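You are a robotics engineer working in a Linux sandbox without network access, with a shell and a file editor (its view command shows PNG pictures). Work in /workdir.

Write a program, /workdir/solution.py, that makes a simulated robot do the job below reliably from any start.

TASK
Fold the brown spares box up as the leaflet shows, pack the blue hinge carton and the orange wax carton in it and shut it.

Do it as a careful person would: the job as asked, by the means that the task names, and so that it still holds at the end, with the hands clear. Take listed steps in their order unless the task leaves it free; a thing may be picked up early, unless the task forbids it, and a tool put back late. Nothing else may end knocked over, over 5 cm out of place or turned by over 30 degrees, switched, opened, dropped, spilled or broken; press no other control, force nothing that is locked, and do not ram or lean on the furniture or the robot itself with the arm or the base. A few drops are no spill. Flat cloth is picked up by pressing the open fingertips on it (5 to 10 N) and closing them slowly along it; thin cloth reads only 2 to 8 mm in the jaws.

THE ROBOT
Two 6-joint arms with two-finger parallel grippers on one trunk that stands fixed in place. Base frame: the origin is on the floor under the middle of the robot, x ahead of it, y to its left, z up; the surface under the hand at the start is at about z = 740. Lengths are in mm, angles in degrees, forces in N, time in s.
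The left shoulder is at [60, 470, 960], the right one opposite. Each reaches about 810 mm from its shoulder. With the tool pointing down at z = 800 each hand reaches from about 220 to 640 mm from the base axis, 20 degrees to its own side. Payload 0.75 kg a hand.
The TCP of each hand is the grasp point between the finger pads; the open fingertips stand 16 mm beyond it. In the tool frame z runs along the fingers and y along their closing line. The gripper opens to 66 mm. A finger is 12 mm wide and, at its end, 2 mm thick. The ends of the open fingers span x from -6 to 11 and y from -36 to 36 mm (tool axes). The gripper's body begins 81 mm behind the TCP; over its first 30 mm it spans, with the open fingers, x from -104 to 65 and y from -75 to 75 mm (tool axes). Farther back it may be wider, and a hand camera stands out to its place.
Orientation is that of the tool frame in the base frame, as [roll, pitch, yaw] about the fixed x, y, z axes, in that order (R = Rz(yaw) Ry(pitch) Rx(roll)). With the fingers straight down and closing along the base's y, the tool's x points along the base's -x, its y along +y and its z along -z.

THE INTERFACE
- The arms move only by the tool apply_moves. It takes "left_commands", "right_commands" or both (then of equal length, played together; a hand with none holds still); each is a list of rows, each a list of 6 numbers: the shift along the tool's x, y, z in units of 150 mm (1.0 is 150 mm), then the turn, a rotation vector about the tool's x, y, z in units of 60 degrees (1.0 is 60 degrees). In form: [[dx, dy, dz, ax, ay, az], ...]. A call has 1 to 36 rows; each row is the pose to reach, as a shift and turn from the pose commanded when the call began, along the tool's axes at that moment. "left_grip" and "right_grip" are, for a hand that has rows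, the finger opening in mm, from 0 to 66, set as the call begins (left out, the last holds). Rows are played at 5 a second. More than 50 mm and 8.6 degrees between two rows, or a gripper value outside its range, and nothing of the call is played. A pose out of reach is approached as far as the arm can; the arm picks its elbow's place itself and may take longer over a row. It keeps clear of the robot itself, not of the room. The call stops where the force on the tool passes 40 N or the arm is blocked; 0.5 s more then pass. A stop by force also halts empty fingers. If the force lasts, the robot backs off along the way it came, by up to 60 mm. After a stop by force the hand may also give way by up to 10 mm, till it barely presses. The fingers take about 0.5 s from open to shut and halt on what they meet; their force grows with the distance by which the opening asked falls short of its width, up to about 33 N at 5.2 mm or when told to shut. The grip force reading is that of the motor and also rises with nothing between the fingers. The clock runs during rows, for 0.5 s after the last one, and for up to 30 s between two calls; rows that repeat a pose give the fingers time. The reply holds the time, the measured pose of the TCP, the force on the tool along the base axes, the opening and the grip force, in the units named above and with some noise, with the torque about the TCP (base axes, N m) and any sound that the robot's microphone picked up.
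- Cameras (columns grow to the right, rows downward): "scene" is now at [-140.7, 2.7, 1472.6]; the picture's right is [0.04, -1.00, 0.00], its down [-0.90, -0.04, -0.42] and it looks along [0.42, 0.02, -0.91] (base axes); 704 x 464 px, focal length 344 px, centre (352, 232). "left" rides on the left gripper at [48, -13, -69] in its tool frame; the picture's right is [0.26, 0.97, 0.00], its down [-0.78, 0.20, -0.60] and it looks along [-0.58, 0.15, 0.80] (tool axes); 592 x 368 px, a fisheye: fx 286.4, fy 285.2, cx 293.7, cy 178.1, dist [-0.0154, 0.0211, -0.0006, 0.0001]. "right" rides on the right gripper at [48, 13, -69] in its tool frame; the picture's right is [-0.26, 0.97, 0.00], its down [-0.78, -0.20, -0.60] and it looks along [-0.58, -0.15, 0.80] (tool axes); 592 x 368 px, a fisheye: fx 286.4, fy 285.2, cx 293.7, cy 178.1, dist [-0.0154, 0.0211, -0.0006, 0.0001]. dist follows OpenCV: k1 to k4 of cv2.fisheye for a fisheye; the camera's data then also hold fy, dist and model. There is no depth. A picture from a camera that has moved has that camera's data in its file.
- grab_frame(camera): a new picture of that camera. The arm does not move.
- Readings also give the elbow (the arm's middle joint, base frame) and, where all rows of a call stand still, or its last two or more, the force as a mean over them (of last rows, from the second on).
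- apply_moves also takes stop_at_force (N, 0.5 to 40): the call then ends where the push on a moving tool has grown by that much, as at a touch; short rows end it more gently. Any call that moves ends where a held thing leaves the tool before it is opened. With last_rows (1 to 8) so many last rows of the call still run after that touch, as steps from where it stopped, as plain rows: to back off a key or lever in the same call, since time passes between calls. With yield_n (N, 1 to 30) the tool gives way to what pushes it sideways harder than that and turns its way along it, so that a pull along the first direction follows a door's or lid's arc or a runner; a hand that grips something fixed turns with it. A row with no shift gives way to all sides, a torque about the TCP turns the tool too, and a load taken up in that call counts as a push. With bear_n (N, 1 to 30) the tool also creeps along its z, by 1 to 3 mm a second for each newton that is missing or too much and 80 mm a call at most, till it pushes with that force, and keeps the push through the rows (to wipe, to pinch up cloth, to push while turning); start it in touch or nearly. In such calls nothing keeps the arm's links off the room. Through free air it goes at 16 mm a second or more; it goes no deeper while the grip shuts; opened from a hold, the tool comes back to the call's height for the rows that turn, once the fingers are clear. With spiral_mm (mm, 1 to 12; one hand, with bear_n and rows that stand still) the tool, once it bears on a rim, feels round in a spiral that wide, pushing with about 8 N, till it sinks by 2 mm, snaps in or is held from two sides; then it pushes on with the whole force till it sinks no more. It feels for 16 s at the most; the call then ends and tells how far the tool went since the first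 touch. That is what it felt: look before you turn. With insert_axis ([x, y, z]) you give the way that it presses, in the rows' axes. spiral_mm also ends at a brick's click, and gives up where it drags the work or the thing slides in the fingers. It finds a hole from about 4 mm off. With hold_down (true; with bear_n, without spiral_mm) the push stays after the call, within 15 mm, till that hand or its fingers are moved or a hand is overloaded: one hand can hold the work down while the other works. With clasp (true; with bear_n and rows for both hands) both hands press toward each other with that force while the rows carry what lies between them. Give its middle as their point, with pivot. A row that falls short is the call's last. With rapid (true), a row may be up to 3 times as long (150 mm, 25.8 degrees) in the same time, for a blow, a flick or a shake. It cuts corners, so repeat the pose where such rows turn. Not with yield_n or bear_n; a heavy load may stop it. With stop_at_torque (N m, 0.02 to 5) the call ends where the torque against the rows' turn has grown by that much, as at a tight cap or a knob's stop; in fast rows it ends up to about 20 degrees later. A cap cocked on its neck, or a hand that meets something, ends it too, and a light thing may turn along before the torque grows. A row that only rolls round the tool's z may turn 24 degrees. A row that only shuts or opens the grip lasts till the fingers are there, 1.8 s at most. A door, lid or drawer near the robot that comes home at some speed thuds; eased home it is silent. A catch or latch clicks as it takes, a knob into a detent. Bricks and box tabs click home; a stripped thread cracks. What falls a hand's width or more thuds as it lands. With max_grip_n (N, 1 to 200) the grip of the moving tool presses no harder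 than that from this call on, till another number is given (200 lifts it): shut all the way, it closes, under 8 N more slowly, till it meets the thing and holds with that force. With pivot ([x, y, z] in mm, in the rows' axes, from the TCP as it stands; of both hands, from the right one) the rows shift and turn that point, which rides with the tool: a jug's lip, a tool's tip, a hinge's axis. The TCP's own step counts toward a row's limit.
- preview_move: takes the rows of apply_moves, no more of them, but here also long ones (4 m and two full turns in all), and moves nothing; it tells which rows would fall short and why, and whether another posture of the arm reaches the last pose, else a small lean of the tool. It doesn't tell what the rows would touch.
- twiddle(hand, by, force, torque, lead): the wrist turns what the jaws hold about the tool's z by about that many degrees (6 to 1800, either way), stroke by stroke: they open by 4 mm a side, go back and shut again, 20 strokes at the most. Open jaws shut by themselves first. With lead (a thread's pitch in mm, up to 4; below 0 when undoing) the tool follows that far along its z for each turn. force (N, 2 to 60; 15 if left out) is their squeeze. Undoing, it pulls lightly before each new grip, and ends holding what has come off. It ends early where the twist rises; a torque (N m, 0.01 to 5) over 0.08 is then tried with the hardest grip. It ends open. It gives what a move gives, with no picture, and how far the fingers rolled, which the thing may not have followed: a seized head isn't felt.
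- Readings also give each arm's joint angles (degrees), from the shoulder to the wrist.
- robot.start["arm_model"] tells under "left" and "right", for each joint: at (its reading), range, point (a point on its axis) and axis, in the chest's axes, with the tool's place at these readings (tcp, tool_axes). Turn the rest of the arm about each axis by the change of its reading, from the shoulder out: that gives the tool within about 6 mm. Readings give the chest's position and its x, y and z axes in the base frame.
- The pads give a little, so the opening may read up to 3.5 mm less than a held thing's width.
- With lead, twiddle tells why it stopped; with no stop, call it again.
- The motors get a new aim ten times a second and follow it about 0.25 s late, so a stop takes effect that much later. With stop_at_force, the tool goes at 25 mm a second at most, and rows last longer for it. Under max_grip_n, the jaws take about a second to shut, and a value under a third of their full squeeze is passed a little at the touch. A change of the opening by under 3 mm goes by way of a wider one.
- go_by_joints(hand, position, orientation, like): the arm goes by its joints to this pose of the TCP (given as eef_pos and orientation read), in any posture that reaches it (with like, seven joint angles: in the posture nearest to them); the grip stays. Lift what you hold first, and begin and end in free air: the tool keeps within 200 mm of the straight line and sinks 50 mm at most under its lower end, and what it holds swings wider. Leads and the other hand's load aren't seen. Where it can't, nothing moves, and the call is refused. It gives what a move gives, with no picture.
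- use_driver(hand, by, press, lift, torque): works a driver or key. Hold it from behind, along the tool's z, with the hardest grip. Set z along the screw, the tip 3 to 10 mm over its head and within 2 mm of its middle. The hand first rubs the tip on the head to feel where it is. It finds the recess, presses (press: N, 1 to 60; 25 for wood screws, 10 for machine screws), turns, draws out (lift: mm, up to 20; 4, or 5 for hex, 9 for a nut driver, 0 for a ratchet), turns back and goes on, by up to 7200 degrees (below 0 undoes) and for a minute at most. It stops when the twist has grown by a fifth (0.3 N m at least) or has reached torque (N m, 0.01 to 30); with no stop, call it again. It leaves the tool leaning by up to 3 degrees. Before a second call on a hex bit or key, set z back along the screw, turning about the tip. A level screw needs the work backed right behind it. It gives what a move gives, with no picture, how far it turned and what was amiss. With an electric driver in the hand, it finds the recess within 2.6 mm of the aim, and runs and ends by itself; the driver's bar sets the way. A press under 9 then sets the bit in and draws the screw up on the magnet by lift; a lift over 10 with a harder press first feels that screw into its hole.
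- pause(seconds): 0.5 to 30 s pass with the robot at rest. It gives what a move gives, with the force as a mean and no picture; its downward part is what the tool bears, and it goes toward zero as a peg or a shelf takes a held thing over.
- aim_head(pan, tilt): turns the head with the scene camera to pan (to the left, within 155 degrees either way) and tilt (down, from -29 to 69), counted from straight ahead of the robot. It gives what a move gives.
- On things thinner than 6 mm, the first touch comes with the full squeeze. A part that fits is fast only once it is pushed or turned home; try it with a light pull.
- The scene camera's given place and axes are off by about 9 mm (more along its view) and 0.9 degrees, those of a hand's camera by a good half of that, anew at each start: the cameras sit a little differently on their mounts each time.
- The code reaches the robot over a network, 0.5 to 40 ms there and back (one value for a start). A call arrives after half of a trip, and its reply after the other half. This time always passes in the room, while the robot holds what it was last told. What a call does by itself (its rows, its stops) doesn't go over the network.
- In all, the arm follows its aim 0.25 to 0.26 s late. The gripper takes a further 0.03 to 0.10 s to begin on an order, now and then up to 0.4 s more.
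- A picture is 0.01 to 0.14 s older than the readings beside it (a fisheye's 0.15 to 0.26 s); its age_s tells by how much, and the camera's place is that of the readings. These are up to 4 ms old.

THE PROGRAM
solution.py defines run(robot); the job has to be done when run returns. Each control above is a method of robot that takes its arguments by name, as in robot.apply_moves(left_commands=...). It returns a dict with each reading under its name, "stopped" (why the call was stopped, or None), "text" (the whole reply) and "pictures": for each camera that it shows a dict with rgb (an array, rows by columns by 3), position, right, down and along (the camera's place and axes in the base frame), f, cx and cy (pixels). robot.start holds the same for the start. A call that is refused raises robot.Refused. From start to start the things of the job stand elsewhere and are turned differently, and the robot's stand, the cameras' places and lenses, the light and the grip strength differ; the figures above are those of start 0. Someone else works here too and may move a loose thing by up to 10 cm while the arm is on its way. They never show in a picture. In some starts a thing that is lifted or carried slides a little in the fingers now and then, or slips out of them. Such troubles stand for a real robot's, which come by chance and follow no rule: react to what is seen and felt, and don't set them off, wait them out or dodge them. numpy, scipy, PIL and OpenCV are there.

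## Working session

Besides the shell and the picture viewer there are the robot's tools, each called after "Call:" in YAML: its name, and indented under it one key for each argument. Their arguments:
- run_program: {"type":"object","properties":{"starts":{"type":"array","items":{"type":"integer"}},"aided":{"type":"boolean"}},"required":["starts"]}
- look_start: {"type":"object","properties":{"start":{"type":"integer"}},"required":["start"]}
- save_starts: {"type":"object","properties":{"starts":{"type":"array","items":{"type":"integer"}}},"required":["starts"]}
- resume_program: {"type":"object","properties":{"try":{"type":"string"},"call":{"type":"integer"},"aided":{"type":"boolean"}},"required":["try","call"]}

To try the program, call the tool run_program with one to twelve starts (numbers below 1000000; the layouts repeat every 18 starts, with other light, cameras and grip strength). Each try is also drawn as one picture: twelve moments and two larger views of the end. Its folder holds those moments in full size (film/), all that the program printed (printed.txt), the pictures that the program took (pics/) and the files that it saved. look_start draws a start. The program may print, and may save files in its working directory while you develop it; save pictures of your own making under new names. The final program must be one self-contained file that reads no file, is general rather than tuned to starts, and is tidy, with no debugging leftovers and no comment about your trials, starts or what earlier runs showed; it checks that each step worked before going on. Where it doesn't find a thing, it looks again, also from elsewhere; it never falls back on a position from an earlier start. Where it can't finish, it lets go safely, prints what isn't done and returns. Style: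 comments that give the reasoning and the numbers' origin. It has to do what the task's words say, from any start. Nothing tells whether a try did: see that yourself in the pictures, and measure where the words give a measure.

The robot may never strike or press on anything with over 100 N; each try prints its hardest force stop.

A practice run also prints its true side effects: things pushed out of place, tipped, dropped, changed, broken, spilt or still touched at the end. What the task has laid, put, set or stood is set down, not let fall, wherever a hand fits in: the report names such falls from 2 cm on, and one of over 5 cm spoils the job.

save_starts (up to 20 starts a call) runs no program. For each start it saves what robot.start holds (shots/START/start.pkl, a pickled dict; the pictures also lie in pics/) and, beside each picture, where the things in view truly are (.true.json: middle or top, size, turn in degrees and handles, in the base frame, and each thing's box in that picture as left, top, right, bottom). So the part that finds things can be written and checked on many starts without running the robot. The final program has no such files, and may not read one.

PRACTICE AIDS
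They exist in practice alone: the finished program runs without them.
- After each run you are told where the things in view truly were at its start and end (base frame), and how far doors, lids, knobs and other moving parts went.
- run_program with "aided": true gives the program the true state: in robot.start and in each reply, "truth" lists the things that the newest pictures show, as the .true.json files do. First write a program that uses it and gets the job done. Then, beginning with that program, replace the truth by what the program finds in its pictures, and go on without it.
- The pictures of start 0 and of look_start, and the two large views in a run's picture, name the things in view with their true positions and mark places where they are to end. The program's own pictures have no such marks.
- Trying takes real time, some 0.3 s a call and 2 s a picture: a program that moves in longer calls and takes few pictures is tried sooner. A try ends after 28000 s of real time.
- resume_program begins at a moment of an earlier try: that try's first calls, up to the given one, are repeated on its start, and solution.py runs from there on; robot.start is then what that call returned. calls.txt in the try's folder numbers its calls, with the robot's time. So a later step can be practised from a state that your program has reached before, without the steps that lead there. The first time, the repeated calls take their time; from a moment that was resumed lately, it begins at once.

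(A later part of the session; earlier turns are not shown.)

Call:
run_program:
  starts: [6,8,12,16]
  aided: true

```text
start 6: the program ran to its end; ended at 452 s after 251 calls; force stops 1, the hardest at 40 N; side effects: none; picture: runs/063_start6/film.png
truly, at the start (base frame, mm): brown spares box middle [348.0, 142.0, 741.0], turned -58.0 degrees; blue hinge carton middle [398.0, 430.0, 749.0], turned 151.0 degrees; brown spares box inside top [351.0, 144.0, 743.0], turned -58.0 degrees; orange wax carton middle [399.0, -249.0, 749.0], turned 51.0 degrees; brown spares box right front ear middle [338.0, -24.0, 741.0], turned to -0.0 degrees (shut 90.0, open 0.0); brown spares box right outer wall middle [423.0, 24.0, 741.0], turned to 0.0 degrees (shut 90.0, open 0.0); brown spares box right wall top middle [442.0, -6.0, 741.0], turned to 0.0 degrees (shut 90.0, open 0.0); brown spares box right inner wall middle [460.0, -35.0, 741.0], turned to 0.0 degrees (shut 90.0, open 0.0); brown spares box front wall middle [265.0, 90.0, 741.0], turned to 0.0 degrees (shut 90.0, open 0.0); brown spares box left back ear middle [358.0, 308.0, 741.0], turned to 0.0 degrees (shut 90.0, open 0.0); brown spares box right back ear middle [502.0, 80.0, 741.0], turned to 0.0 degrees (shut 90.0, open 0.0); brown spares box left outer wall middle [273.0, 260.0, 741.0], turned to 0.0 degrees (shut 90.0, open 0.0); brown spares box left wall top middle [254.0, 290.0, 741.0], turned to 0.0 degrees (shut 90.0, open 0.0); brown spares box left inner wall middle [236.0, 319.0, 741.0], turned to 0.0 degrees (shut 90.0, open 0.0); brown spares box left lid wing middle [449.0, 349.0, 741.0], turned to 0.0 degrees (shut 90.0, open 0.0); brown spares box back wall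 middle [431.0, 195.0, 741.0], turned to -0.0 degrees (shut 90.0, open 0.0)
truly, at the end (base frame, mm): brown spares box middle [370.0, 28.0, 742.0], turned -70.0 degrees; blue hinge carton middle [326.0, 436.0, 749.0], turned 89.0 degrees; brown spares box inside top [374.0, 29.0, 743.0], turned -70.0 degrees; orange wax carton middle [286.0, -290.0, 749.0], turned 91.0 degrees; brown spares box left inner wall middle [300.0, 225.0, 742.0], turned to 0.4 degrees (shut 90.0, open 0.0); brown spares box left back ear middle [413.0, 186.0, 757.0], turned to 8.5 degrees (shut 90.0, open 0.0); brown spares box left wall top middle [311.0, 192.0, 742.0], turned to -0.5 degrees (shut 90.0, open 0.0); brown spares box left lid wing middle [506.0, 204.0, 789.0], turned to 0.5 degrees (shut 90.0, open 0.0); brown spares box left outer wall middle [323.0, 159.0, 742.0], turned to 0.0 degrees (shut 90.0, open 0.0); brown spares box right front ear middle [337.0, -122.0, 773.0], turned to -35.5 degrees (shut 90.0, open 0.0); brown spares box right inner wall middle [441.0, -169.0, 742.0], turned to -0.0 degrees (shut 90.0, open 0.0); brown spares box left front ear middle [250.0, 122.0, 773.0], turned to -35.5 degrees (shut 90.0, open 0.0); brown spares box right wall top middle [429.0, -137.0, 742.0], turned to 1.1 degrees (shut 90.0, open 0.0); brown spares box right outer wall middle [418.0, -104.0, 742.0], turned to 0.0 degrees (shut 90.0, open 0.0); brown spares box back wall middle [461.0, 60.0, 753.0], turned to 21.7 degrees (shut 90.0, open 0.0); brown spares box lid middle [545.0, 90.0, 788.0], turned to -0.8 degrees (shut 90.0, open 0.0)
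truly, parts that move: brown spares box right front ear turns from 90 (shut) to 0 (open) degrees: -0 at the start, -64.9 to 32.6 on the way, -35.5 at the end; brown spares box right outer wall turns from 90 (shut) to 0 (open) degrees: 0 at the start, 0 to 0.5 on the way, 0 at the end; brown spares box right wall top turns from 90 (shut) to 0 (open) degrees: 0 at the start, 0 to 1.3 on the way, 1.1 at the end; brown spares box right inner wall turns from 90 (shut) to 0 (open) degrees: 0 at the start, -0.1 to 0 on the way, -0 at the end; brown spares box front wall turns from 90 (shut) to 0 (open) degrees: 0 at the start, -0.9 to 156.9 on the way, 93.5 at the end; brown spares box left back ear turns from 90 (shut) to 0 (open) degrees: 0 at the start, 0 to 32.2 on the way, 8.5 at the end; brown spares box right back ear turns from 90 (shut) to 0 (open) degrees: 0 at the start, 0 to 33.1 on the way, 12 at the end; brown spares box left outer wall turns from 90 (shut) to 0 (open) degrees: 0 at the start, 0 to 0.8 on the way, 0 at the end
Trying to fold up the front wall: the front fold stands at only 14 degrees
Trying to fold up the back wall: right hand out of reach, approached as far as the arm can
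Trying to fold up the back wall: right hand out of reach, approached as far as the arm can
Trying to fold up the back wall: right hand out of reach, approached as far as the arm can
gave up fold up the back wall

start 8: the program ran to its end; ended at 355 s after 199 calls; force stops 0; side effects: none; picture: runs/063_start8/film.png
truly, at the start (base frame, mm): brown spares box middle [266.0, -6.0, 741.0], turned -99.0 degrees; blue hinge carton middle [310.0, 402.0, 749.0], turned 28.0 degrees; brown spares box inside top [270.0, -7.0, 743.0], turned -99.0 degrees; orange wax carton middle [461.0, -260.0, 749.0], turned -80.0 degrees; brown spares box right back ear middle [341.0, -154.0, 741.0], turned to 0.0 degrees (shut 90.0, open 0.0); brown spares box back wall middle [363.0, -21.0, 741.0], turned to -0.0 degrees (shut 90.0, open 0.0); brown spares box right outer wall middle [245.0, -145.0, 741.0], turned to 0.0 degrees (shut 90.0, open 0.0); brown spares box right lid wing middle [442.0, -156.0, 741.0], turned to 0.0 degrees (shut 90.0, open 0.0); brown spares box lid middle [458.0, -36.0, 741.0], turned to -0.0 degrees (shut 90.0, open 0.0); brown spares box left inner wall middle [298.0, 200.0, 741.0], turned to 0.0 degrees (shut 90.0, open 0.0); brown spares box right wall top middle [240.0, -179.0, 741.0], turned to 0.0 degrees (shut 90.0, open 0.0); brown spares box left wall top middle [293.0, 166.0, 741.0], turned to 0.0 degrees (shut 90.0, open 0.0); brown spares box left outer wall middle [288.0, 132.0, 741.0], turned to 0.0 degrees (shut 90.0, open 0.0); brown spares box left back ear middle [382.0, 112.0, 741.0], turned to 0.0 degrees (shut 90.0, open 0.0); brown spares box right inner wall middle [234.0, -213.0, 741.0], turned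 to 0.0 degrees (shut 90.0, open 0.0); brown spares box right front ear middle [150.0, -125.0, 741.0], turned to -0.0 degrees (shut 90.0, open 0.0)
truly, at the end (base frame, mm): brown spares box middle [367.0, 32.0, 764.0], turned -67.0 degrees; blue hinge carton middle [317.0, 444.0, 749.0], turned -90.0 degrees; orange wax carton middle [285.0, -285.0, 749.0], turned -89.0 degrees; brown spares box left inner wall middle [286.0, 224.0, 763.0], turned to 0.5 degrees (shut 90.0, open 0.0); brown spares box left wall top middle [300.0, 193.0, 764.0], turned to -0.5 degrees (shut 90.0, open 0.0); brown spares box right front ear middle [366.0, -115.0, 815.0], turned to -1.1 degrees (shut 90.0, open 0.0); brown spares box left front ear middle [262.0, 134.0, 815.0], turned to -0.4 degrees (shut 90.0, open 0.0); brown spares box left outer wall middle [313.0, 161.0, 764.0], turned to 0.0 degrees (shut 90.0, open 0.0); brown spares box left back ear middle [401.0, 192.0, 742.0], turned to 0.4 degrees (shut 90.0, open 0.0); brown spares box right inner wall middle [448.0, -161.0, 764.0], turned to -0.0 degrees (shut 90.0, open 0.0); brown spares box right wall top middle [435.0, -130.0, 764.0], turned to 1.1 degrees (shut 90.0, open 0.0); brown spares box left lid wing middle [498.0, 217.0, 742.0], turned to 0.4 degrees (shut 90.0, open 0.0); brown spares box right outer wall middle [421.0, -98.0, 764.0], turned to 0.0 degrees (shut 90.0, open 0.0); brown spares box front wall middle [315.0, 10.0, 816.0], turned to 82.1 degrees (shut 90.0, open 0.0); brown spares box back wall middle [455.0, 68.0, 742.0], turned to 19.3 degrees (shut 90.0, open 0.0); brown spares box lid middle [543.0, 105.0, 742.0], turned to -0.5 degrees (shut 90.0, open 0.0)
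truly, parts that move: brown spares box right back ear turns from 90 (shut) to 0 (open) degrees: 0 at the start, 0 to 32.7 on the way, 11.6 at the end; brown spares box back wall turns from 90 (shut) to 0 (open) degrees: -0 at the start, -0.5 to 21.9 on the way, 19.3 at the end; brown spares box right outer wall turns from 90 (shut) to 0 (open) degrees: 0 at the start, 0 to 0.3 on the way, 0 at the end; brown spares box right lid wing turns from 90 (shut) to 0 (open) degrees: 0 at the start, 0 to 0.2 on the way, 0.2 at the end; brown spares box lid turns from 90 (shut) to 0 (open) degrees: -0 at the start, -0.7 to 0.4 on the way, -0.5 at the end; brown spares box left inner wall turns from 90 (shut) to 0 (open) degrees: 0 at the start, 0 to 0.7 on the way, 0.5 at the end; brown spares box right wall top turns from 90 (shut) to 0 (open) degrees: 0 at the start, -0.1 to 1.3 on the way, 1.1 at the end; brown spares box left wall top turns from 90 (shut) to 0 (open) degrees: 0 at the start, -0.5 to 0.1 on the way, -0.5 at the end
Trying to fold up the back wall: right hand out of reach, approached as far as the arm can
Trying to fold up the back wall: right hand out of reach, approached as far as the arm can
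Trying to fold up the back wall: right hand out of reach, approached as far as the arm can
gave up fold up the back wall

start 12: the program ran to its end; ended at 1002 s after 547 calls; force stops 0; side effects: none; picture: runs/063_start12/film.png
truly, at the start (base frame, mm): brown spares box middle [341.0, 122.0, 741.0], turned -89.0 degrees; blue hinge carton middle [498.0, 336.0, 749.0], turned 79.0 degrees; brown spares box inside top [345.0, 122.0, 743.0], turned -89.0 degrees; orange wax carton middle [380.0, -221.0, 749.0], turned -162.0 degrees; brown spares box left outer wall middle [338.0, 262.0, 741.0], turned to 0.0 degrees (shut 90.0, open 0.0); brown spares box left wall top middle [337.0, 297.0, 741.0], turned to 0.0 degrees (shut 90.0, open 0.0); brown spares box left back ear middle [434.0, 259.0, 741.0], turned to 0.0 degrees (shut 90.0, open 0.0); brown spares box left inner wall middle [336.0, 331.0, 741.0], turned to 0.0 degrees (shut 90.0, open 0.0); brown spares box left front ear middle [241.0, 255.0, 741.0], turned to -0.0 degrees (shut 90.0, open 0.0); brown spares box left lid wing middle [534.0, 247.0, 741.0], turned to 0.0 degrees (shut 90.0, open 0.0); brown spares box back wall middle [439.0, 125.0, 741.0], turned to -0.0 degrees (shut 90.0, open 0.0); brown spares box right wall top middle [345.0, -53.0, 741.0], turned to 0.0 degrees (shut 90.0, open 0.0); brown spares box right front ear middle [247.0, -15.0, 741.0], turned to -0.0 degrees (shut 90.0, open 0.0); brown spares box right inner wall middle [346.0, -87.0, 741.0], turned to 0.0 degrees (shut 90.0, open 0.0); brown spares box right outer wall middle [344.0, -18.0, 741.0], turned to 0.0 degrees (shut 90.0, open 0.0); brown spares box front wall middle [243.0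, 120.0, 741.0], turned to 0.0 degrees (shut 90.0, open 0.0)
truly, at the end (base frame, mm): brown spares box right wall top middle [365.0, -104.0, 805.0], turned to 82.0 degrees (shut 90.0, open 0.0); brown spares box left wall top middle [367.0, 107.0, 805.0], turned to 82.1 degrees (shut 90.0, open 0.0); brown spares box right outer wall middle [365.0, -107.0, 773.0], turned to 89.6 degrees (shut 90.0, open 0.0); brown spares box left outer wall middle [367.0, 110.0, 773.0], turned to 89.6 degrees (shut 90.0, open 0.0); brown spares box right inner wall middle [365.0, -100.0, 774.0], turned to 97.3 degrees (shut 90.0, open 0.0); brown spares box left inner wall middle [367.0, 103.0, 774.0], turned to 97.2 degrees (shut 90.0, open 0.0); brown spares box lid middle [367.0, 2.0, 802.0], turned to 90.8 degrees (shut 90.0, open 0.0); brown spares box front wall middle [299.0, 2.0, 773.0], turned to 89.1 degrees (shut 90.0, open 0.0)
truly, parts that move: brown spares box left outer wall turns from 90 (shut) to 0 (open) degrees: 0 at the start, -2.7 to 90.4 on the way, 89.6 at the end; brown spares box left wall top turns from 90 (shut) to 0 (open) degrees: 0 at the start, -0.9 to 82.1 on the way, 82.1 at the end; brown spares box left back ear turns from 90 (shut) to 0 (open) degrees: 0 at the start, -64.6 to 146.4 on the way, 89.6 at the end; brown spares box left inner wall turns from 90 (shut) to 0 (open) degrees: 0 at the start, 0 to 109.1 on the way, 97.2 at the end; brown spares box left front ear turns from 90 (shut) to 0 (open) degrees: -0 at the start, -69 to 149.2 on the way, 89.6 at the end; brown spares box left lid wing turns from 90 (shut) to 0 (open) degrees: 0 at the start, 0 to 163.1 on the way, 89.1 at the end; brown spares box back wall turns from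 90 (shut) to 0 (open) degrees: -0 at the start, -0.3 to 157.9 on the way, 91.2 at the end; brown spares box right wall top turns from 90 (shut) to 0 (open) degrees: 0 at the start, -0.8 to 98.8 on the way, 82 at the end
Trying to start the back wall: the back fold stands at only -0 degrees
DONE

start 16: the program ran to its end; ended at 938 s after 492 calls; force stops 0; side effects: none; picture: runs/063_start16/film.png
truly, at the start (base frame, mm): brown spares box middle [320.0, -149.0, 741.0], turned -121.0 degrees; blue hinge carton middle [265.0, 294.0, 749.0], turned -10.0 degrees; brown spares box inside top [324.0, -151.0, 743.0], turned -121.0 degrees; orange wax carton middle [408.0, -461.0, 749.0], turned -1.0 degrees; brown spares box left front ear middle [308.0, 16.0, 741.0], turned to -0.0 degrees (shut 90.0, open 0.0); brown spares box left outer wall middle [393.0, -29.0, 741.0], turned to 0.0 degrees (shut 90.0, open 0.0); brown spares box left wall top middle [411.0, 0.0, 741.0], turned to 0.0 degrees (shut 90.0, open 0.0); brown spares box left inner wall middle [429.0, 30.0, 741.0], turned to 0.0 degrees (shut 90.0, open 0.0); brown spares box right back ear middle [333.0, -314.0, 741.0], turned to 0.0 degrees (shut 90.0, open 0.0); brown spares box right lid wing middle [425.0, -354.0, 741.0], turned to 0.0 degrees (shut 90.0, open 0.0); brown spares box left back ear middle [473.0, -84.0, 741.0], turned to 0.0 degrees (shut 90.0, open 0.0); brown spares box front wall middle [237.0, -98.0, 741.0], turned to 0.0 degrees (shut 90.0, open 0.0); brown spares box back wall middle [404.0, -200.0, 741.0], turned to -0.0 degrees (shut 90.0, open 0.0); brown spares box right outer wall middle [247.0, -269.0, 741.0], turned to 0.0 degrees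 (shut 90.0, open 0.0); brown spares box lid middle [486.0, -250.0, 741.0], turned to -0.0 degrees (shut 90.0, open 0.0); brown spares box right wall top middle [229.0, -298.0, 741.0], turned to 0.0 degrees (shut 90.0, open 0.0)
truly, at the end (base frame, mm): brown spares box right wall top middle [334.0, -115.0, 805.0], turned to 81.8 degrees (shut 90.0, open 0.0); brown spares box left wall top middle [348.0, 95.0, 805.0], turned to 81.5 degrees (shut 90.0, open 0.0); brown spares box right outer wall middle [334.0, -119.0, 773.0], turned to 89.6 degrees (shut 90.0, open 0.0); brown spares box right inner wall middle [334.0, -111.0, 774.0], turned to 97.4 degrees (shut 90.0, open 0.0); brown spares box left outer wall middle [348.0, 98.0, 773.0], turned to 89.6 degrees (shut 90.0, open 0.0); brown spares box left inner wall middle [348.0, 91.0, 774.0], turned to 97.8 degrees (shut 90.0, open 0.0); brown spares box lid middle [341.0, -10.0, 802.0], turned to 90.8 degrees (shut 90.0, open 0.0); brown spares box front wall middle [274.0, -6.0, 773.0], turned to 88.0 degrees (shut 90.0, open 0.0); spares box leaflet middle [786.0, -256.0, 873.0], turned -111.0 degrees
truly, parts that move: brown spares box left front ear turns from 90 (shut) to 0 (open) degrees: -0 at the start, -53.6 to 147.9 on the way, 89.6 at the end; brown spares box left outer wall turns from 90 (shut) to 0 (open) degrees: 0 at the start, -1.3 to 90.4 on the way, 89.6 at the end; brown spares box left wall top turns from 90 (shut) to 0 (open) degrees: 0 at the start, -0.7 to 98.5 on the way, 81.5 at the end; brown spares box left inner wall turns from 90 (shut) to 0 (open) degrees: 0 at the start, 0 to 109.5 on the way, 97.8 at the end; brown spares box right back ear turns from 90 (shut) to 0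 (open) degrees: 0 at the start, -70.4 to 143 on the way, 89.6 at the end; brown spares box right lid wing turns from 90 (shut) to 0 (open) degrees: 0 at the start, -17.4 to 162.2 on the way, 89.1 at the end; brown spares box left back ear turns from 90 (shut) to 0 (open) degrees: 0 at the start, -70.4 to 145.6 on the way, 89.6 at the end; brown spares box front wall turns from 90 (shut) to 0 (open) degrees: 0 at the start, -1.2 to 153.5 on the way, 88 at the end
DONE
```

```bash
cd /workdir && wc -l src/*.py
```

```text
  154 src/a_geom.py
  129 src/b_box.py
  327 src/c_vision.py
  209 src/d_motion.py
  832 src/e_job.py
    8 src/z_run.py
 1659 total
```

```bash
cd /workdir && cat src/e_job.py
```

```text
# ----------------------------------------------------------------------------- the job

# Where the box is put for each stage (x, y, yaw). Each place lets both hands reach their work,
# keeps them off the chest plate and keeps the lid short of the leaflet that stands behind it.
PLACE_FOR_BACK, PLACE_FOR_FRONT = vec(315, 25, 20), vec(348, 20, 14)
PLACE_FOR_SIDES, PLACE_FOR_LID = vec(425, 0, 0), vec(380, 0, 0)
# Where each hand's carton waits: just outside the 250 mm circle that the blank's sides sweep.
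PARKING = {'left': {'x': 325, 'y': 440, 'yaw': 90}, 'right': {'x': 290, 'y': -290, 'yaw': 90}}
LOW = 14                            # height at which cartons are carried over the table
WALL = {'front': -1, 'back': 1}
# Calibration views, for the right hand: aim point (u, v) on the blank, distance of the fingertips,
# azimuth off the line from the shoulder, dip and roll. They vary every joint as the work does.
CALIBRATION_VIEWS = [(40, -70, 200, 0, 80, 0), (0, -130, 110, 0, 88, 120), (80, -20, 170, 50, 50, 150),
                     (120, -40, 190, 50, 38, 10), (60, 30, 130, 20, 62, -40), (130, -110, 130, 0, 88, -130),
                     (110, -80, 170, -50, 55, -60), (20, -150, 120, -20, 80, 30)]


def place_of(thing):
    return vec(thing['x'], thing['y'], thing['yaw'])


def placed(box, place):
    return {**box, 'x': place[0], 'y': place[1], 'yaw': place[2]}


class Job(Rig):

    def __init__(self, robot):
        super().__init__(robot)
        self.parked = set()

    # ------------------------------------------------------------------------- looking

    def look(self, *hands, unsure=None, closely=False):
        """Fit the box to new pictures; unsure gives the folds that have changed, with their likely angles.

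        Returns how far the box lies from where it was thought to be."""
        unsure = unsure or {}
        expected = self.box = {**self.box, **unsure}
        for close, cameras in ((self.close_views(*hands) if closely else [], hands), ([], SIDE)):
            box, share = follow(close + self.views('scene', *cameras), expected, list(unsure))
            if share > 0.35:
                self.box = box
                return np.abs((place_of(box) - place_of(expected)) * (1, 1, 3)).max()
        raise Trouble('the box is not to be seen')

    def close_views(self, hand):
        """Two views of the hand's side of the box; from afar an ear hardly stands out against the board."""
        s, views = SIDE[hand], []
        for place, azimuth in ((vec(-90, 165 * s, 105), -55), (vec(-15, 160 * s, 115), -90)):
            self.travel(hand, place, pointing(azimuth * s, 73), OPEN)
            views += self.views(hand)
        self.stand_by(hand)
        return views

    def hover(self, hand, place, axes, grip, unsure=None):
        """Stop short of the work and look from there, until the box is where the hand was aimed."""
        for _ in range(4):
            self.travel(hand, place, axes, grip)
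            if self.look(hand, unsure=unsure) < 15:
                return
        raise Trouble('the box keeps moving')

    def require(self, name, angle):
        if self.box[name] < angle:
            raise Trouble(f'the {name} fold stands at only {self.box[name]:.0f} degrees')

    def stand_by(self, hand):
        """Beside the box, out of the scene camera's view of it, with the hand's camera on it."""
        s = SIDE[hand]
        self.let_go(hand)
        self.arms[hand].tip = TIP
        middle = Shape(self.box).points(slice(None), MARK_PLACE).mean(0)
        axes = pointing(-s * np.interp(middle[0], [350, 450], [92, 75]), 62)
        self.travel(hand, *relative(box_frame(self.box), (vec(350, 290 * s, TABLE + 190), axes)), OPEN)

    def find_blank(self):
        """Find the flat blank with the scene camera, turning the head if need be."""
        for pan in (0, 25, -25):
            self.call('aim_head', pan=pan, tilt=55)
            view, = self.views('scene')
            box = search_place([view], {'x': 350, 'y': 0, 'yaw': 0}, 240, 60)
            agreeing, showing = view.agreement(box, camera_on_box(view, box, view.pose))
            if agreeing > max(0.5 * showing, 60):
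                self.box = box
                return view
        raise Trouble('the flat blank is not to be seen')

    def calibration_views(self, hand):
        s, views = SIDE[hand], []
        origin = relative(box_frame(self.box), (shoulder(hand), np.eye(3)))[0]
        for u, v, distance, azimuth, dip, roll in CALIBRATION_VIEWS:
            target = vec(u, -s * v, 0)
            outward = unit((target - origin) * (1, 1, 0))
            axes = pointing(np.degrees(np.arctan2(outward[1], outward[0])) - s * azimuth, dip, -s * roll)
            for inward in (0, 30, -30, 60, -60, 90, 120, 160):
                place = target - distance * axes[:, 2] - inward * outward
                if self.can_reach(hand, place, axes):
                    self.travel(hand, place, axes)
                    views.append((hand, *self.views(hand), self.arms[hand].q))
                    break
        self.stand_by(hand)
        return views

    def survey(self):
        """Find the blank, and use it as a target to calibrate both arms and all three cameras."""
        for hand in SIDE:
            self.stand_by(hand)
        self.find_blank()
        before = place_of(self.box)
        shots = self.calibration_views('left') + self.calibration_views('right')
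        scene = self.find_blank()
        if np.abs(place_of(self.box) - before).max() > 5:
            raise Trouble('the blank was moved during calibration')
        self.calibrate(shots, scene)

    def calibrate(self, shots, scene):
        rough, views = self.box, [view for _, view, _ in shots]
        spread = np.r_[20, 20, 2, ERROR_SPREAD, ERROR_SPREAD]

        def errors(x):
            return {'left': x[3:18], 'right': x[18:]}

        def build(x):
            return (placed(rough, place_of(rough) + x[:3]),
                    [self.arms[hand].camera_pose(q, errors(x)[hand]) for hand, _, q in shots])

        def pose_misfit(x, found):
            box, poses = build(x)
            gaps = [relative(relative(box_frame(box), poses[i]), pose) for i, pose in found.items()]
            return np.concatenate([np.r_[p / 3, turn_vector(R)] for p, R in gaps] + [x / spread])

        # At first the stated camera poses are too far off to match lines by. So each picture is
        # searched on its own, and the arms are fitted to the poses of those that fit well.
        x = np.zeros(len(spread))
        for reach, swing in ((64, 8), (24, 4)):
            box, poses = build(x)
            found = {}
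            for i, view in enumerate(views):
                view.pose = poses[i]
                seen = search_place([view], box, reach, swing)
                pose = camera_on_box(view, seen, view.pose)
                agreeing, showing = view.agreement(seen, pose)
                if agreeing > max(0.68 * showing, 30):
                    found[i] = relative(box_frame(seen), pose)
            x = least_squares(pose_misfit, x, args=(found,), loss='soft_l1', x_scale=spread, max_nfev=20).x
        x = adjust(views, build, spread, (4, 2.5, 2), x)
        box, poses = build(x)
        shares = [np.divide(*np.add(view.agreement(box, pose), (0, 1))) for view, pose in zip(views, poses)]
        for hand in SIDE:
            if sum(share > 0.6 for share, shot in zip(shares, shots) if shot[0] == hand) < 5:
                raise Trouble(f'the pictures of the {hand} hand do not fit together')
        for hand, arm in self.arms.items():
            arm.errors = errors(x)[hand]
            arm.goal = arm.true_pose(arm.aimed)
        stated = stated_pose(scene.picture)
        p, R = relative(stated, compose(box_frame(box), relative(box_frame(rough), scene.pose)))
        self.scene_error = adjust([scene], lambda y: (box, [nudged(stated, y)]), vec(9, 9, 14, 1, 1, 1),
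                                  (6, 3, 2, 2), np.r_[p, turn_vector(R)])
        self.box = box

    # ------------------------------------------------------------------------- holding the box

    def upright(self, hand, place, closing, lean=0):
        """Axes for fingers that point down, leaning away from the shoulder, and close along closing;
        of the two ways round, the one that turns the wrist less."""
        frame = box_frame(self.box)
        azimuth = np.degrees(np.arctan2(closing[0], -closing[1]))
        if pointing(azimuth, 0)[:, 2] @ (place - frame[1].T @ (shoulder(hand) - frame[0])) < 0:
            azimuth += 180
        return pointing(azimuth, 90 - lean)

    def press(self, hand, u, v, force):
        """Pin the blank to the table with shut fingers that slant in from the hand's own side."""
        arm, place, ways = self.arms[hand], vec(u, v, CARD), []
        if not arm.holding:
            arm.tip, axes = vec(7.5, 0, 16), pointing(-103 * SIDE[hand], 51)
            self.travel(hand, place + 40 * (UP - axes[:, 2]), axes, 0)
            ways = [to(place + 12 * UP), to(place + 4 * UP), to(place)]
        elif arm.holding != ('press', u, v):
            # With only its front wall up, the blank would tip onto its lid; so the fingers stay low.
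            ways = [to(), to(self.where(hand)[0] + 7 * UP), to(place + 7 * UP), to(place)]
        self.move(hand, *ways, to(push=-force * UP))
        arm.holding = 'press', u, v

    def clamp_front(self, hand, v, destination):
        """Hold the box by its front wall, v mm to the hand's side, after sliding it to a destination."""
        arm, s = self.arms[hand], SIDE[hand]
        if arm.holding == ('clamp', v):
            return
        self.stand_by(OTHER[hand])
        self.let_go(hand)
        arm.tip, place, axes = TIP, vec(-66.5, v * s, 24), pointing(-90 * s, 75, 180)
        # The hand comes and goes by the front, since the bent flap overhangs the box.
        self.hover(hand, place + (-35, 30 * s, 75), axes, 44)
        self.move(hand, to(place + 50 * UP, axes), to(place))
        self.move(hand, grip=0)
        if not 0.8 < arm.opening < 6:
            raise Trouble('the front wall is not in the jaws')
        if np.abs((destination - place_of(self.box)) * (1, 1, 3)).max() > 12:
            self.drag(hand, place + UP, axes, destination)
        self.move(hand, to(push=-8 * UP))
        arm.holding = 'clamp', v

    def drag(self, hand, place, axes, *destinations):
        """Slide the box, held at the given pose, through places on the table."""
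        ways, last = [], place_of(self.box)
        for destination in destinations:
            count = int(np.abs((destination - last) * (1, 1, 4)).max() / 18) + 1
            ways += [to(*relative(box_frame(self.box), compose(box_frame(placed({}, stop)), (place, axes))))
                     for stop in np.linspace(last, destination, count + 1)[1:]]
            last = destination
        self.move(hand, *ways)
        self.box = placed(self.box, last)

    def let_go(self, hand):
        arm = self.arms[hand]
        if not arm.holding:
            return
        place, axes = self.where(hand)
        if arm.holding[0] == 'clamp':
            self.move(hand)
            self.move(hand, to(), to(), to(), to(place + 50 * UP), to(place + (-35, 30 * SIDE[hand], 75)), grip=30)
        else:
            self.move(hand, to(), to(place + 9 * UP), to(place + 40 * (UP - axes[:, 2])))
        arm.holding = None

    def back_off(self):
        """After trouble: stop pushing, put down what is held and draw the hands out the way they came in."""
        self.call('pause', seconds=0.5)
        for hand, arm in sorted(self.arms.items(), key=lambda item: bool(item[1].holding)):
            pins_blank = arm.holding and arm.holding[0] == 'press'      # that keeps it from tipping
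            if not pins_blank:
                arm.tip = TIP
                arm.settle()
            self.by_joints(hand, arm.aim(arm.goal, arm.push), arm.q)
            place, axes = self.where(hand)
            if arm.load and arm.opening > 38:
                self.lift(hand, max(100 - place[2], 0) * (abs(place[1]) < 170))
                self.put_aside(hand)
            elif not arm.holding:
                arm.load = None
                self.move(hand, grip=min(OPEN, arm.opening + 16))
                steep = axes[2, 2] < -sin(35)
                self.move(hand, to(place + (max(110 - place[2], 0) * UP if steep
                                            else max(190 - abs(place[1]), 0) * SIDE[hand] * Y)))
            if not pins_blank:
                self.stand_by(hand)

    # ------------------------------------------------------------------------- front and back wall

    def crank(self, hand, name, u, crease, length, axes):
        """Give a flat end panel a first bend, so that a finger can get at it.

        Nothing gets under board that lies on the table. So the jaws span the panel: one tip pins
        its crease, the other presses on its cut edge, and the hand rocks 30 degrees about the
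        first. The edge comes up by friction, and the panel keeps about a third of that angle."""
        arm, s = self.arms[hand], SIDE[hand]
        place, down = vec(u, s * (crease + length + 4 - 66.3), CARD), -14 * UP
        inner, low_edge = -np.sign(s * axes[1, 1]), 7.5 if axes[2, 0] < 0 else -3.3
        # Rocked 2.6 degrees outward, the outer tip stands on the table as the inner one meets the board.
        arm.tip, landing = vec(low_edge, 33.3 * inner, 16), rot(X, -2.6 * s) @ axes
        self.hover(hand, place + 70 * UP, landing, OPEN)
        self.move(hand, to(place + 12 * UP, landing), to(place + 4 * UP), to(place), to(push=down))
        arm.tip = vec(low_edge, 31 * inner, 16)
        self.move(hand, *[to(place, push=down)] * 4, grip=52, squeeze=12)
        self.move(hand, to(place, rot(X, 30 * s) @ axes, down))
        held = arm.opening > 56.5                   # a tip that slips off the edge closes to about 54
        arm.tip = vec(low_edge, 33.3 * inner, 16)
        self.move(hand, *[to(place, push=-4 * UP)] * 2, to(place + 4 * UP, rot(X, 15 * s) @ axes),
                  to(place + 50 * UP, axes), grip=OPEN)
        self.box[name] = 10 if held else 0
        if not held:
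            raise Trouble(f'the finger slipped off the {name} panel')

    def ear_axes(self, hand, wall):
        return self.upright(hand, vec(90 * WALL[wall], 105 * SIDE[hand], 0), Y, 15 if wall == 'back' else -8)

    def take_ear(self, hand, wall, *destinations):
        """Crank an ear up, grip it from edge to edge (56 mm) and slide the blank by it."""
        arm, s, k, ear = self.arms[hand], SIDE[hand], WALL[wall], f'{hand} {wall} ear'
        if self.box.get(ear, 0) < 7:
            self.crank(hand, ear, 88 * k, 105, 63, self.ear_axes(hand, wall))
        # The tips stay just above the neighbouring flat panel, and the raised ear is between them.
        arm.tip, place = TIP, vec(96.7 * k, 136 * s, 5.3)
        axes = self.upright(hand, place, X)
        self.hover(hand, place + 70 * UP, axes, OPEN, {ear: self.box[ear]})
< truncated lines 288-547 >
...oll=0):
        """Grip a carton and raise it just off its ground; tells how it then sits in the jaws."""
        hand = CARTONS[name][0]
        arm = self.arms[hand]
        arm.tip = TIP
        for _ in range(4):
            place, axes = self.carton_grasp(hand, carton, lean, roll)
            self.travel(hand, place + 90 * UP, axes, OPEN)
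            aimed_at, carton = carton, self.locate(name, self.views(hand)) or self.find(name)
            if np.linalg.norm(place_of(carton)[:2] - place_of(aimed_at)[:2]) < 20:
                break
        place, axes = self.carton_grasp(hand, carton, lean, roll)
        self.travel(hand, place + 70 * UP, axes)
        self.move(hand, to(place))
        self.move(hand, to(), to(), grip=30, squeeze=20)
        arm.load = name, relative(self.carton_pose(carton), self.where(hand, measured=True))
        seat = self.seat(hand, 0)
        self.lift(hand, LOW)
        self.check_load(hand)
        return seat

    def check_load(self, hand):
        arm = self.arms[hand]
        name = arm.load[0]
        if abs(arm.opening - CARTONS[name][1][1]) > 5:
            arm.load = None
            raise Trouble(f'the {name} is not in the jaws')

    def seat(self, hand, height):
        """Where the hand's camera sees the held carton, in the tool's axes; height is that of its underside."""
        name = self.arms[hand].load[0]
        carton = self.locate(name, self.views(hand), TABLE + height)
        return relative(self.where(hand, measured=True), self.carton_pose(carton, height))[0] if carton else np.zeros(3)

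    def carry(self, hand, place, axes):
        """Take a held carton to a pose along a straight line, with the wrist turning the way it can."""
        arm, start = self.arms[hand], self.where(hand)[0]
        middle = arm.true_pose((arm.aimed + arm.readings_for(self.in_base(hand, place, axes))) / 2)
        self.move(hand, to((start + place) / 2, relative(box_frame(self.box), middle)[1]), to(place, axes))
        self.check_load(hand)

    def set_down(self, hand, place):
        """Lower a held carton, and open the jaws only if it has got down."""
        arm = self.arms[hand]
        self.move(hand, to(place + 8 * UP), to(place))
        if self.where(hand, measured=True)[0][2] > place[2] + 15:
            raise Trouble(f'something is in the way of the {arm.load[0]}')
        arm.load = None
        self.move(hand, grip=min(OPEN, arm.opening + 8))
        self.move(hand, to(place + 30 * UP), to(place + (-25, 0, 100)))

    def put_aside(self, hand):
        """Take the held carton to its parking place, at its present height."""
        arm = self.arms[hand]
        poses = [compose(self.carton_pose({**PARKING[hand], 'yaw': yaw}), arm.load[1]) for yaw in (90, -90)]
        place, axes = min(poses, key=lambda pose: abs(arm.readings_for(self.in_base(hand, *pose))[5]))
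        self.carry(hand, vec(*place[:2], self.where(hand)[0][2]), axes)
        self.set_down(hand, place)

    def park(self, name, carton):
        """Move a carton to where it is out of the blank's way and lies right for packing."""
        hand = CARTONS[name][0]
        offset = place_of(carton) - place_of(PARKING[hand])
        if np.linalg.norm(offset[:2]) < 20 and abs(sin(offset[2])) < sin(20):
            return carton
        self.pick(name, carton)
        self.put_aside(hand)
        return PARKING[hand]

    def park_cartons(self):
        """Park each carton as soon as the blank has left its place free."""
        for name, (hand, *_) in CARTONS.items():
            middle, R = self.carton_pose(PARKING[hand])
            ends = middle + np.outer((-30, 0, 30), R[:, 0])
            if name not in self.parked and max(depth_in(panel, ends).max() for panel in NAMES) < -35:
                self.stand_by(hand)
                self.park(name, self.find(name))
                self.stand_by(hand)
                self.parked.add(name)

    def packed(self, name):
        """Whether the carton lies flat on the box's floor, for only then do two cameras agree on its
        place, and leaves room for flap and wings and for the fingers that bring the other carton."""
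        hand, size = CARTONS[name][:2]
        s = SIDE[hand]
        self.travel(hand, vec(-45, 150 * s, 190), pointing(-60 * s, 70, 90 * s), OPEN)
        places = [self.locate(name, [view], TABLE + CARD) for view in self.views(hand, 'scene')]
        self.stand_by(hand)
        if not all(places):
            return False
        (middle, R), (other_middle, _) = map(self.carton_pose, places)
        reach = np.abs(R) @ size / 2
        return (np.linalg.norm(middle - other_middle) < 12 and -57 < middle[0] - reach[0] < 30
                and abs(middle[1]) + reach[1] < 90 and (hand == 'right' or middle[1] - reach[1] > -2))

    def pack(self, name):
        """Lay a carton lengthwise from front to back in its hand's half of the box."""
        hand = CARTONS[name][0]
        arm, s = self.arms[hand], SIDE[hand]

        def target():
            poses = [compose((vec(2, 34 * s, CARD), rot(UP, yaw)), arm.load[1]) for yaw in (0, 180)]
            return max(poses, key=lambda pose: pose[1][0, 0])

        if self.arms[OTHER[hand]].holding:
            self.stand_by(OTHER[hand])
        carton = self.find(name)
        inside = depth_in('floor', self.carton_pose(carton)[0]) > 0
        # The hand leans toward the robot with its bracket on that side, to stay clear of the open lid.
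        seat = self.pick(name, carton if inside else self.park(name, carton), 15, 180)
        ways = []
        if not inside:
            self.look()
            self.carry(hand, vec(-30, 185 * s, self.where(hand)[0][2]), target()[1])
            self.look()
            if np.linalg.norm(self.seat(hand, LOW) - seat) > 6:     # it may hang by the fingertips alone
                raise Trouble(f'the {name} has slid in the jaws')
            ways = [to(self.where(hand)[0] + 75 * UP), to(vec(-20, 34 * s, 94), target()[1]), to(target()[0] + 70 * UP)]
        place, axes = target()
        self.move(hand, *ways, to(place + LOW * UP, axes))
        self.check_load(hand)
        self.set_down(hand, place)
        if not self.packed(name):
            raise Trouble(f'the {name} does not lie well in the box')

    # ------------------------------------------------------------------------- the lid

    def fold_flap(self):
        """Clamp the tuck flap from the side and roll it forward; of 115 degrees about half stay."""
        hand, arm = 'right', self.arms['right']
        self.clamp_front('left', 30, PLACE_FOR_LID)
        self.look(hand, unsure={name: self.box.get(name, 0) for name in ('lid', 'flap')})
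        start = self.box['flap']

        def at(angle, v=80):
            return to(on_panel({**self.box, 'flap': angle}, 'flap', 286, -v),
                      rot(Y, 90 - self.box['back'] - self.box['lid'] - angle) @ pointing(90, 0, 180))

        arm.tip = TIP
        self.travel(hand, *at(start, 170)[:2], 50)
        self.move(hand, at(start))
        self.move(hand, grip=0, squeeze=15)
        self.move(hand, *map(at, arc(start, 115)))
        self.move(hand, *map(at, arc(115, 62)))
        self.move(hand, to(), to(), to(), at(62, 170), grip=30)
        self.stand_by(hand)
        self.look(hand, unsure={'lid': self.box['lid'], 'flap': 58, 'right wing': self.box['right wing']})
        self.require('flap', 45)

    def fold_wing(self, hand):
        """Push a wing round with the back of a finger, then pinch it nearly flat against the lid,
        so that it stays at about 87 degrees and goes in by itself."""
        arm, s, name, opening = self.arms[hand], SIDE[hand], f'{hand} wing', 56
        if not self.arms[OTHER[hand]].holding:
            self.clamp_front(OTHER[hand], 30, PLACE_FOR_LID)
            self.look(hand, unsure={'lid': self.box['lid'], name: self.box.get(name, 0)})

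        def at(angle, gap=2, radius=42):
            # The push also tips back wall and lid forward, until it points along their creases.
            folds = {'back': np.interp(angle, [0, 15, 40, 90], [self.box['back'], 93, 93, 89]), name: angle,
                     'lid': np.interp(angle, [0, 15, 40, 90], [0, 8, 8, 0]) + self.box['lid']}
            return to(on_panel(folds, name, 182, s * (97.6 + radius), -gap),
                      pointing(-s * np.interp(angle, [0, 90], [100, 90]), 20),
                      panel_poses(folds)[name][1][:, 2] * np.interp(angle, [0, 15, 40, 90], [0, 5, 5, 3.5]))

        arm.tip = vec(2, -s * (opening / 2 + 1), 16)
        self.travel(hand, *at(0, 25, 90)[:2], opening)
        self.move(hand, at(0, 15))
        for begin in (0, 45, 90):
            self.move(hand, *map(at, arc(begin, begin + 45)))
        arm.tip, place = TIP, on_panel({**self.box, 'back': 89}, 'lid', 190, 67 * s, 5)
        self.move(hand, *[to(place)] * 5, grip=12)
        self.move(hand, to(place), to(place - 15 * X), grip=OPEN)
        self.move(hand, to(place + (-15, 120 * s, 25)))
        self.stand_by(hand)
        self.look(hand, unsure={'back': 89, 'lid': self.box['lid'], name: 87})
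        self.require(name, 80)

    def tuck_flap(self):
        """Straddle lid and flap, which bends the flap under, and swing both down till it is behind the front wall.

        To pass that wall the flap needs 103 degrees. It gets about 120 and no more, since its
        spring against the wall is what keeps the lid shut."""
        hand, arm, lid, flap = 'right', self.arms['right'], self.box['lid'], self.box['flap']

        def push(angle, along):
            return rot(Y, -angle) @ vec(-2, 0, -along)

        def on_flap(angle, bend, along, gap=0):
            angle = max(angle, lid)
            return to(on_panel({**self.box, 'lid': angle, 'flap': bend}, 'flap', 291, -15, -CARD / 2 - gap),
                      rot(Y, min(33 - angle, 5)) @ pointing(90, np.interp(angle, [0, 28], [62, 78])),
                      push(angle, along) * (gap == 0))

        arm.tip, (place, axes, _) = vec(4, 22, 16), on_flap(lid, flap, 0, 11)
        self.travel(hand, place + (0, -90, 30), axes, 44)
        self.move(hand, to(place))
        self.box['back'] = 91                       # pulled forward, it rests on its ears
        self.move(hand, on_flap(14, flap + 10, 2), on_flap(22, 90, 5), on_flap(28, 112, 7), step=12)
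        arm.tip = vec(4, 20, 16)
        self.move(hand, on_flap(28, 112, 5), grip=40)
        self.look('left', unsure={'lid': max(lid, 24), 'flap': 120})
        # The board sticks to the fingertips, so the swing starts from where the one on the lid really is.
        arm.tip = vec(4, -20, 16)
        place, axes = self.where(hand, measured=True)
        hinge = on_panel({'back': 91}, 'lid', 129.4, place[1], -CARD / 2)
        start = np.degrees(np.arctan2(hinge[0] - place[0], place[2] - hinge[2]))

        def swung(angle):
            R = rot(Y, start - angle)
            return to(hinge + R @ (place - hinge), R @ axes, push(angle, 3 * cos(angle)))

        self.move(hand, *map(swung, arc(start, 75, 5)))
        # The hand rights itself on the lid and so lets the flap spring against the wall. The jaws
        # open only once the front finger is above that wall.
        for tilt, opening in ((24, 40), (12, 47), (0, 58)):
            arm.tip = vec(4, -opening / 2, 16)
            self.move(hand, to(swung(76)[0], rot(Y, -tilt) @ pointing(90, 78), -2 * UP), grip=opening)
        self.look('left', unsure={'lid': 76, 'flap': 100})
        self.require('lid', 66)
        self.require('flap', 85)

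    def shut_lid(self):
        """Tuck the flap in and press the lid shut with one finger."""
        hand, arm = 'right', self.arms['right']

        def on_lid(angle):
            return on_panel({'back': 90, 'lid': angle}, 'lid', 220, -15, -CARD / 2)

        for either in SIDE:
            self.stand_by(either)
        self.look(*SIDE, unsure={name: self.box[name] for name in ('lid', 'flap')})
        if self.box['lid'] < 66:
            self.tuck_flap()
        else:
            arm.tip = vec(4, -29, 16)
            self.travel(hand, on_lid(self.box['lid']) + 50 * UP, pointing(90, 78), 58)
        self.move(hand, to(on_lid(91), rot(Y, 8) @ pointing(90, 78), -7 * UP), step=8)
        self.call('pause', seconds=20)              # the lid's crease relaxes meanwhile
        self.move(hand, to(on_lid(91) + 10 * UP), to(on_lid(91) + 90 * UP))
        self.stand_by(hand)
        self.box['flap'] = 88
        self.look(*SIDE, unsure={'lid': 90, 'left wing': 90, 'right wing': 90})
        for name, angle in (('lid', 85), ('left wing', 45), ('right wing', 45)):
            self.require(name, angle)

    # ------------------------------------------------------------------------- the whole

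    def steps(self):
        """The leaflet's order. Each step comes with the folds that it may leave at any angle if it fails."""
        steps = [('find the blank', self.survey, []),
                 ('move the cartons aside', self.park_cartons, []),
                 ('bring the blank within reach', self.fetch_blank, ['left back ear']),
                 ('start the back wall', partial(self.start_wall, 'back'), ['back', 'right back ear']),
                 ('move the cartons aside', self.park_cartons, []),
                 ('start the front wall', partial(self.start_wall, 'front'), ['front', 'right front ear']),
                 ('fold up the front wall', self.fold_front, ['front']),
                 ('fold up the back wall', self.fold_back, ['back'])]
        for hand in ('left', 'right'):
            steps += [(f'fold in the {hand} ears', partial(self.fold_ears, hand), [])]
        for hand in ('right', 'left'):
            folds = [f'{hand} outer', f'{hand} inner']
            steps += [(f'raise the {hand} wall', partial(self.raise_side, hand), folds),
                      (f'lock the {hand} wall', partial(self.lock_side, hand), folds)]
        steps += [(f'pack the {name}', partial(self.pack, name), []) for name in CARTONS]
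        steps += [('fold the tuck flap', self.fold_flap, ['flap'])]
        steps += [(f'fold the {hand} wing', partial(self.fold_wing, hand), [f'{hand} wing']) for hand in ('right', 'left')]
        return steps + [('shut the lid', self.shut_lid, ['lid', 'flap'])]

    def attempt(self, what, step, folds):
        """Do one step. After trouble the hands back off, and the step starts again from what is seen then."""
        for again in range(5):
            try:
                if again:
                    self.back_off()
                if again and step != self.survey:
                    self.look(*SIDE, unsure={name: self.box.get(name, 0) for name in folds})
                step()
                return True
            except (Trouble, self.robot.Refused) as trouble:
                print(f'Trying to {what}: {trouble}')
        with suppress(Trouble, self.robot.Refused):
            self.back_off()
            self.stand_by('left')
        return False
```

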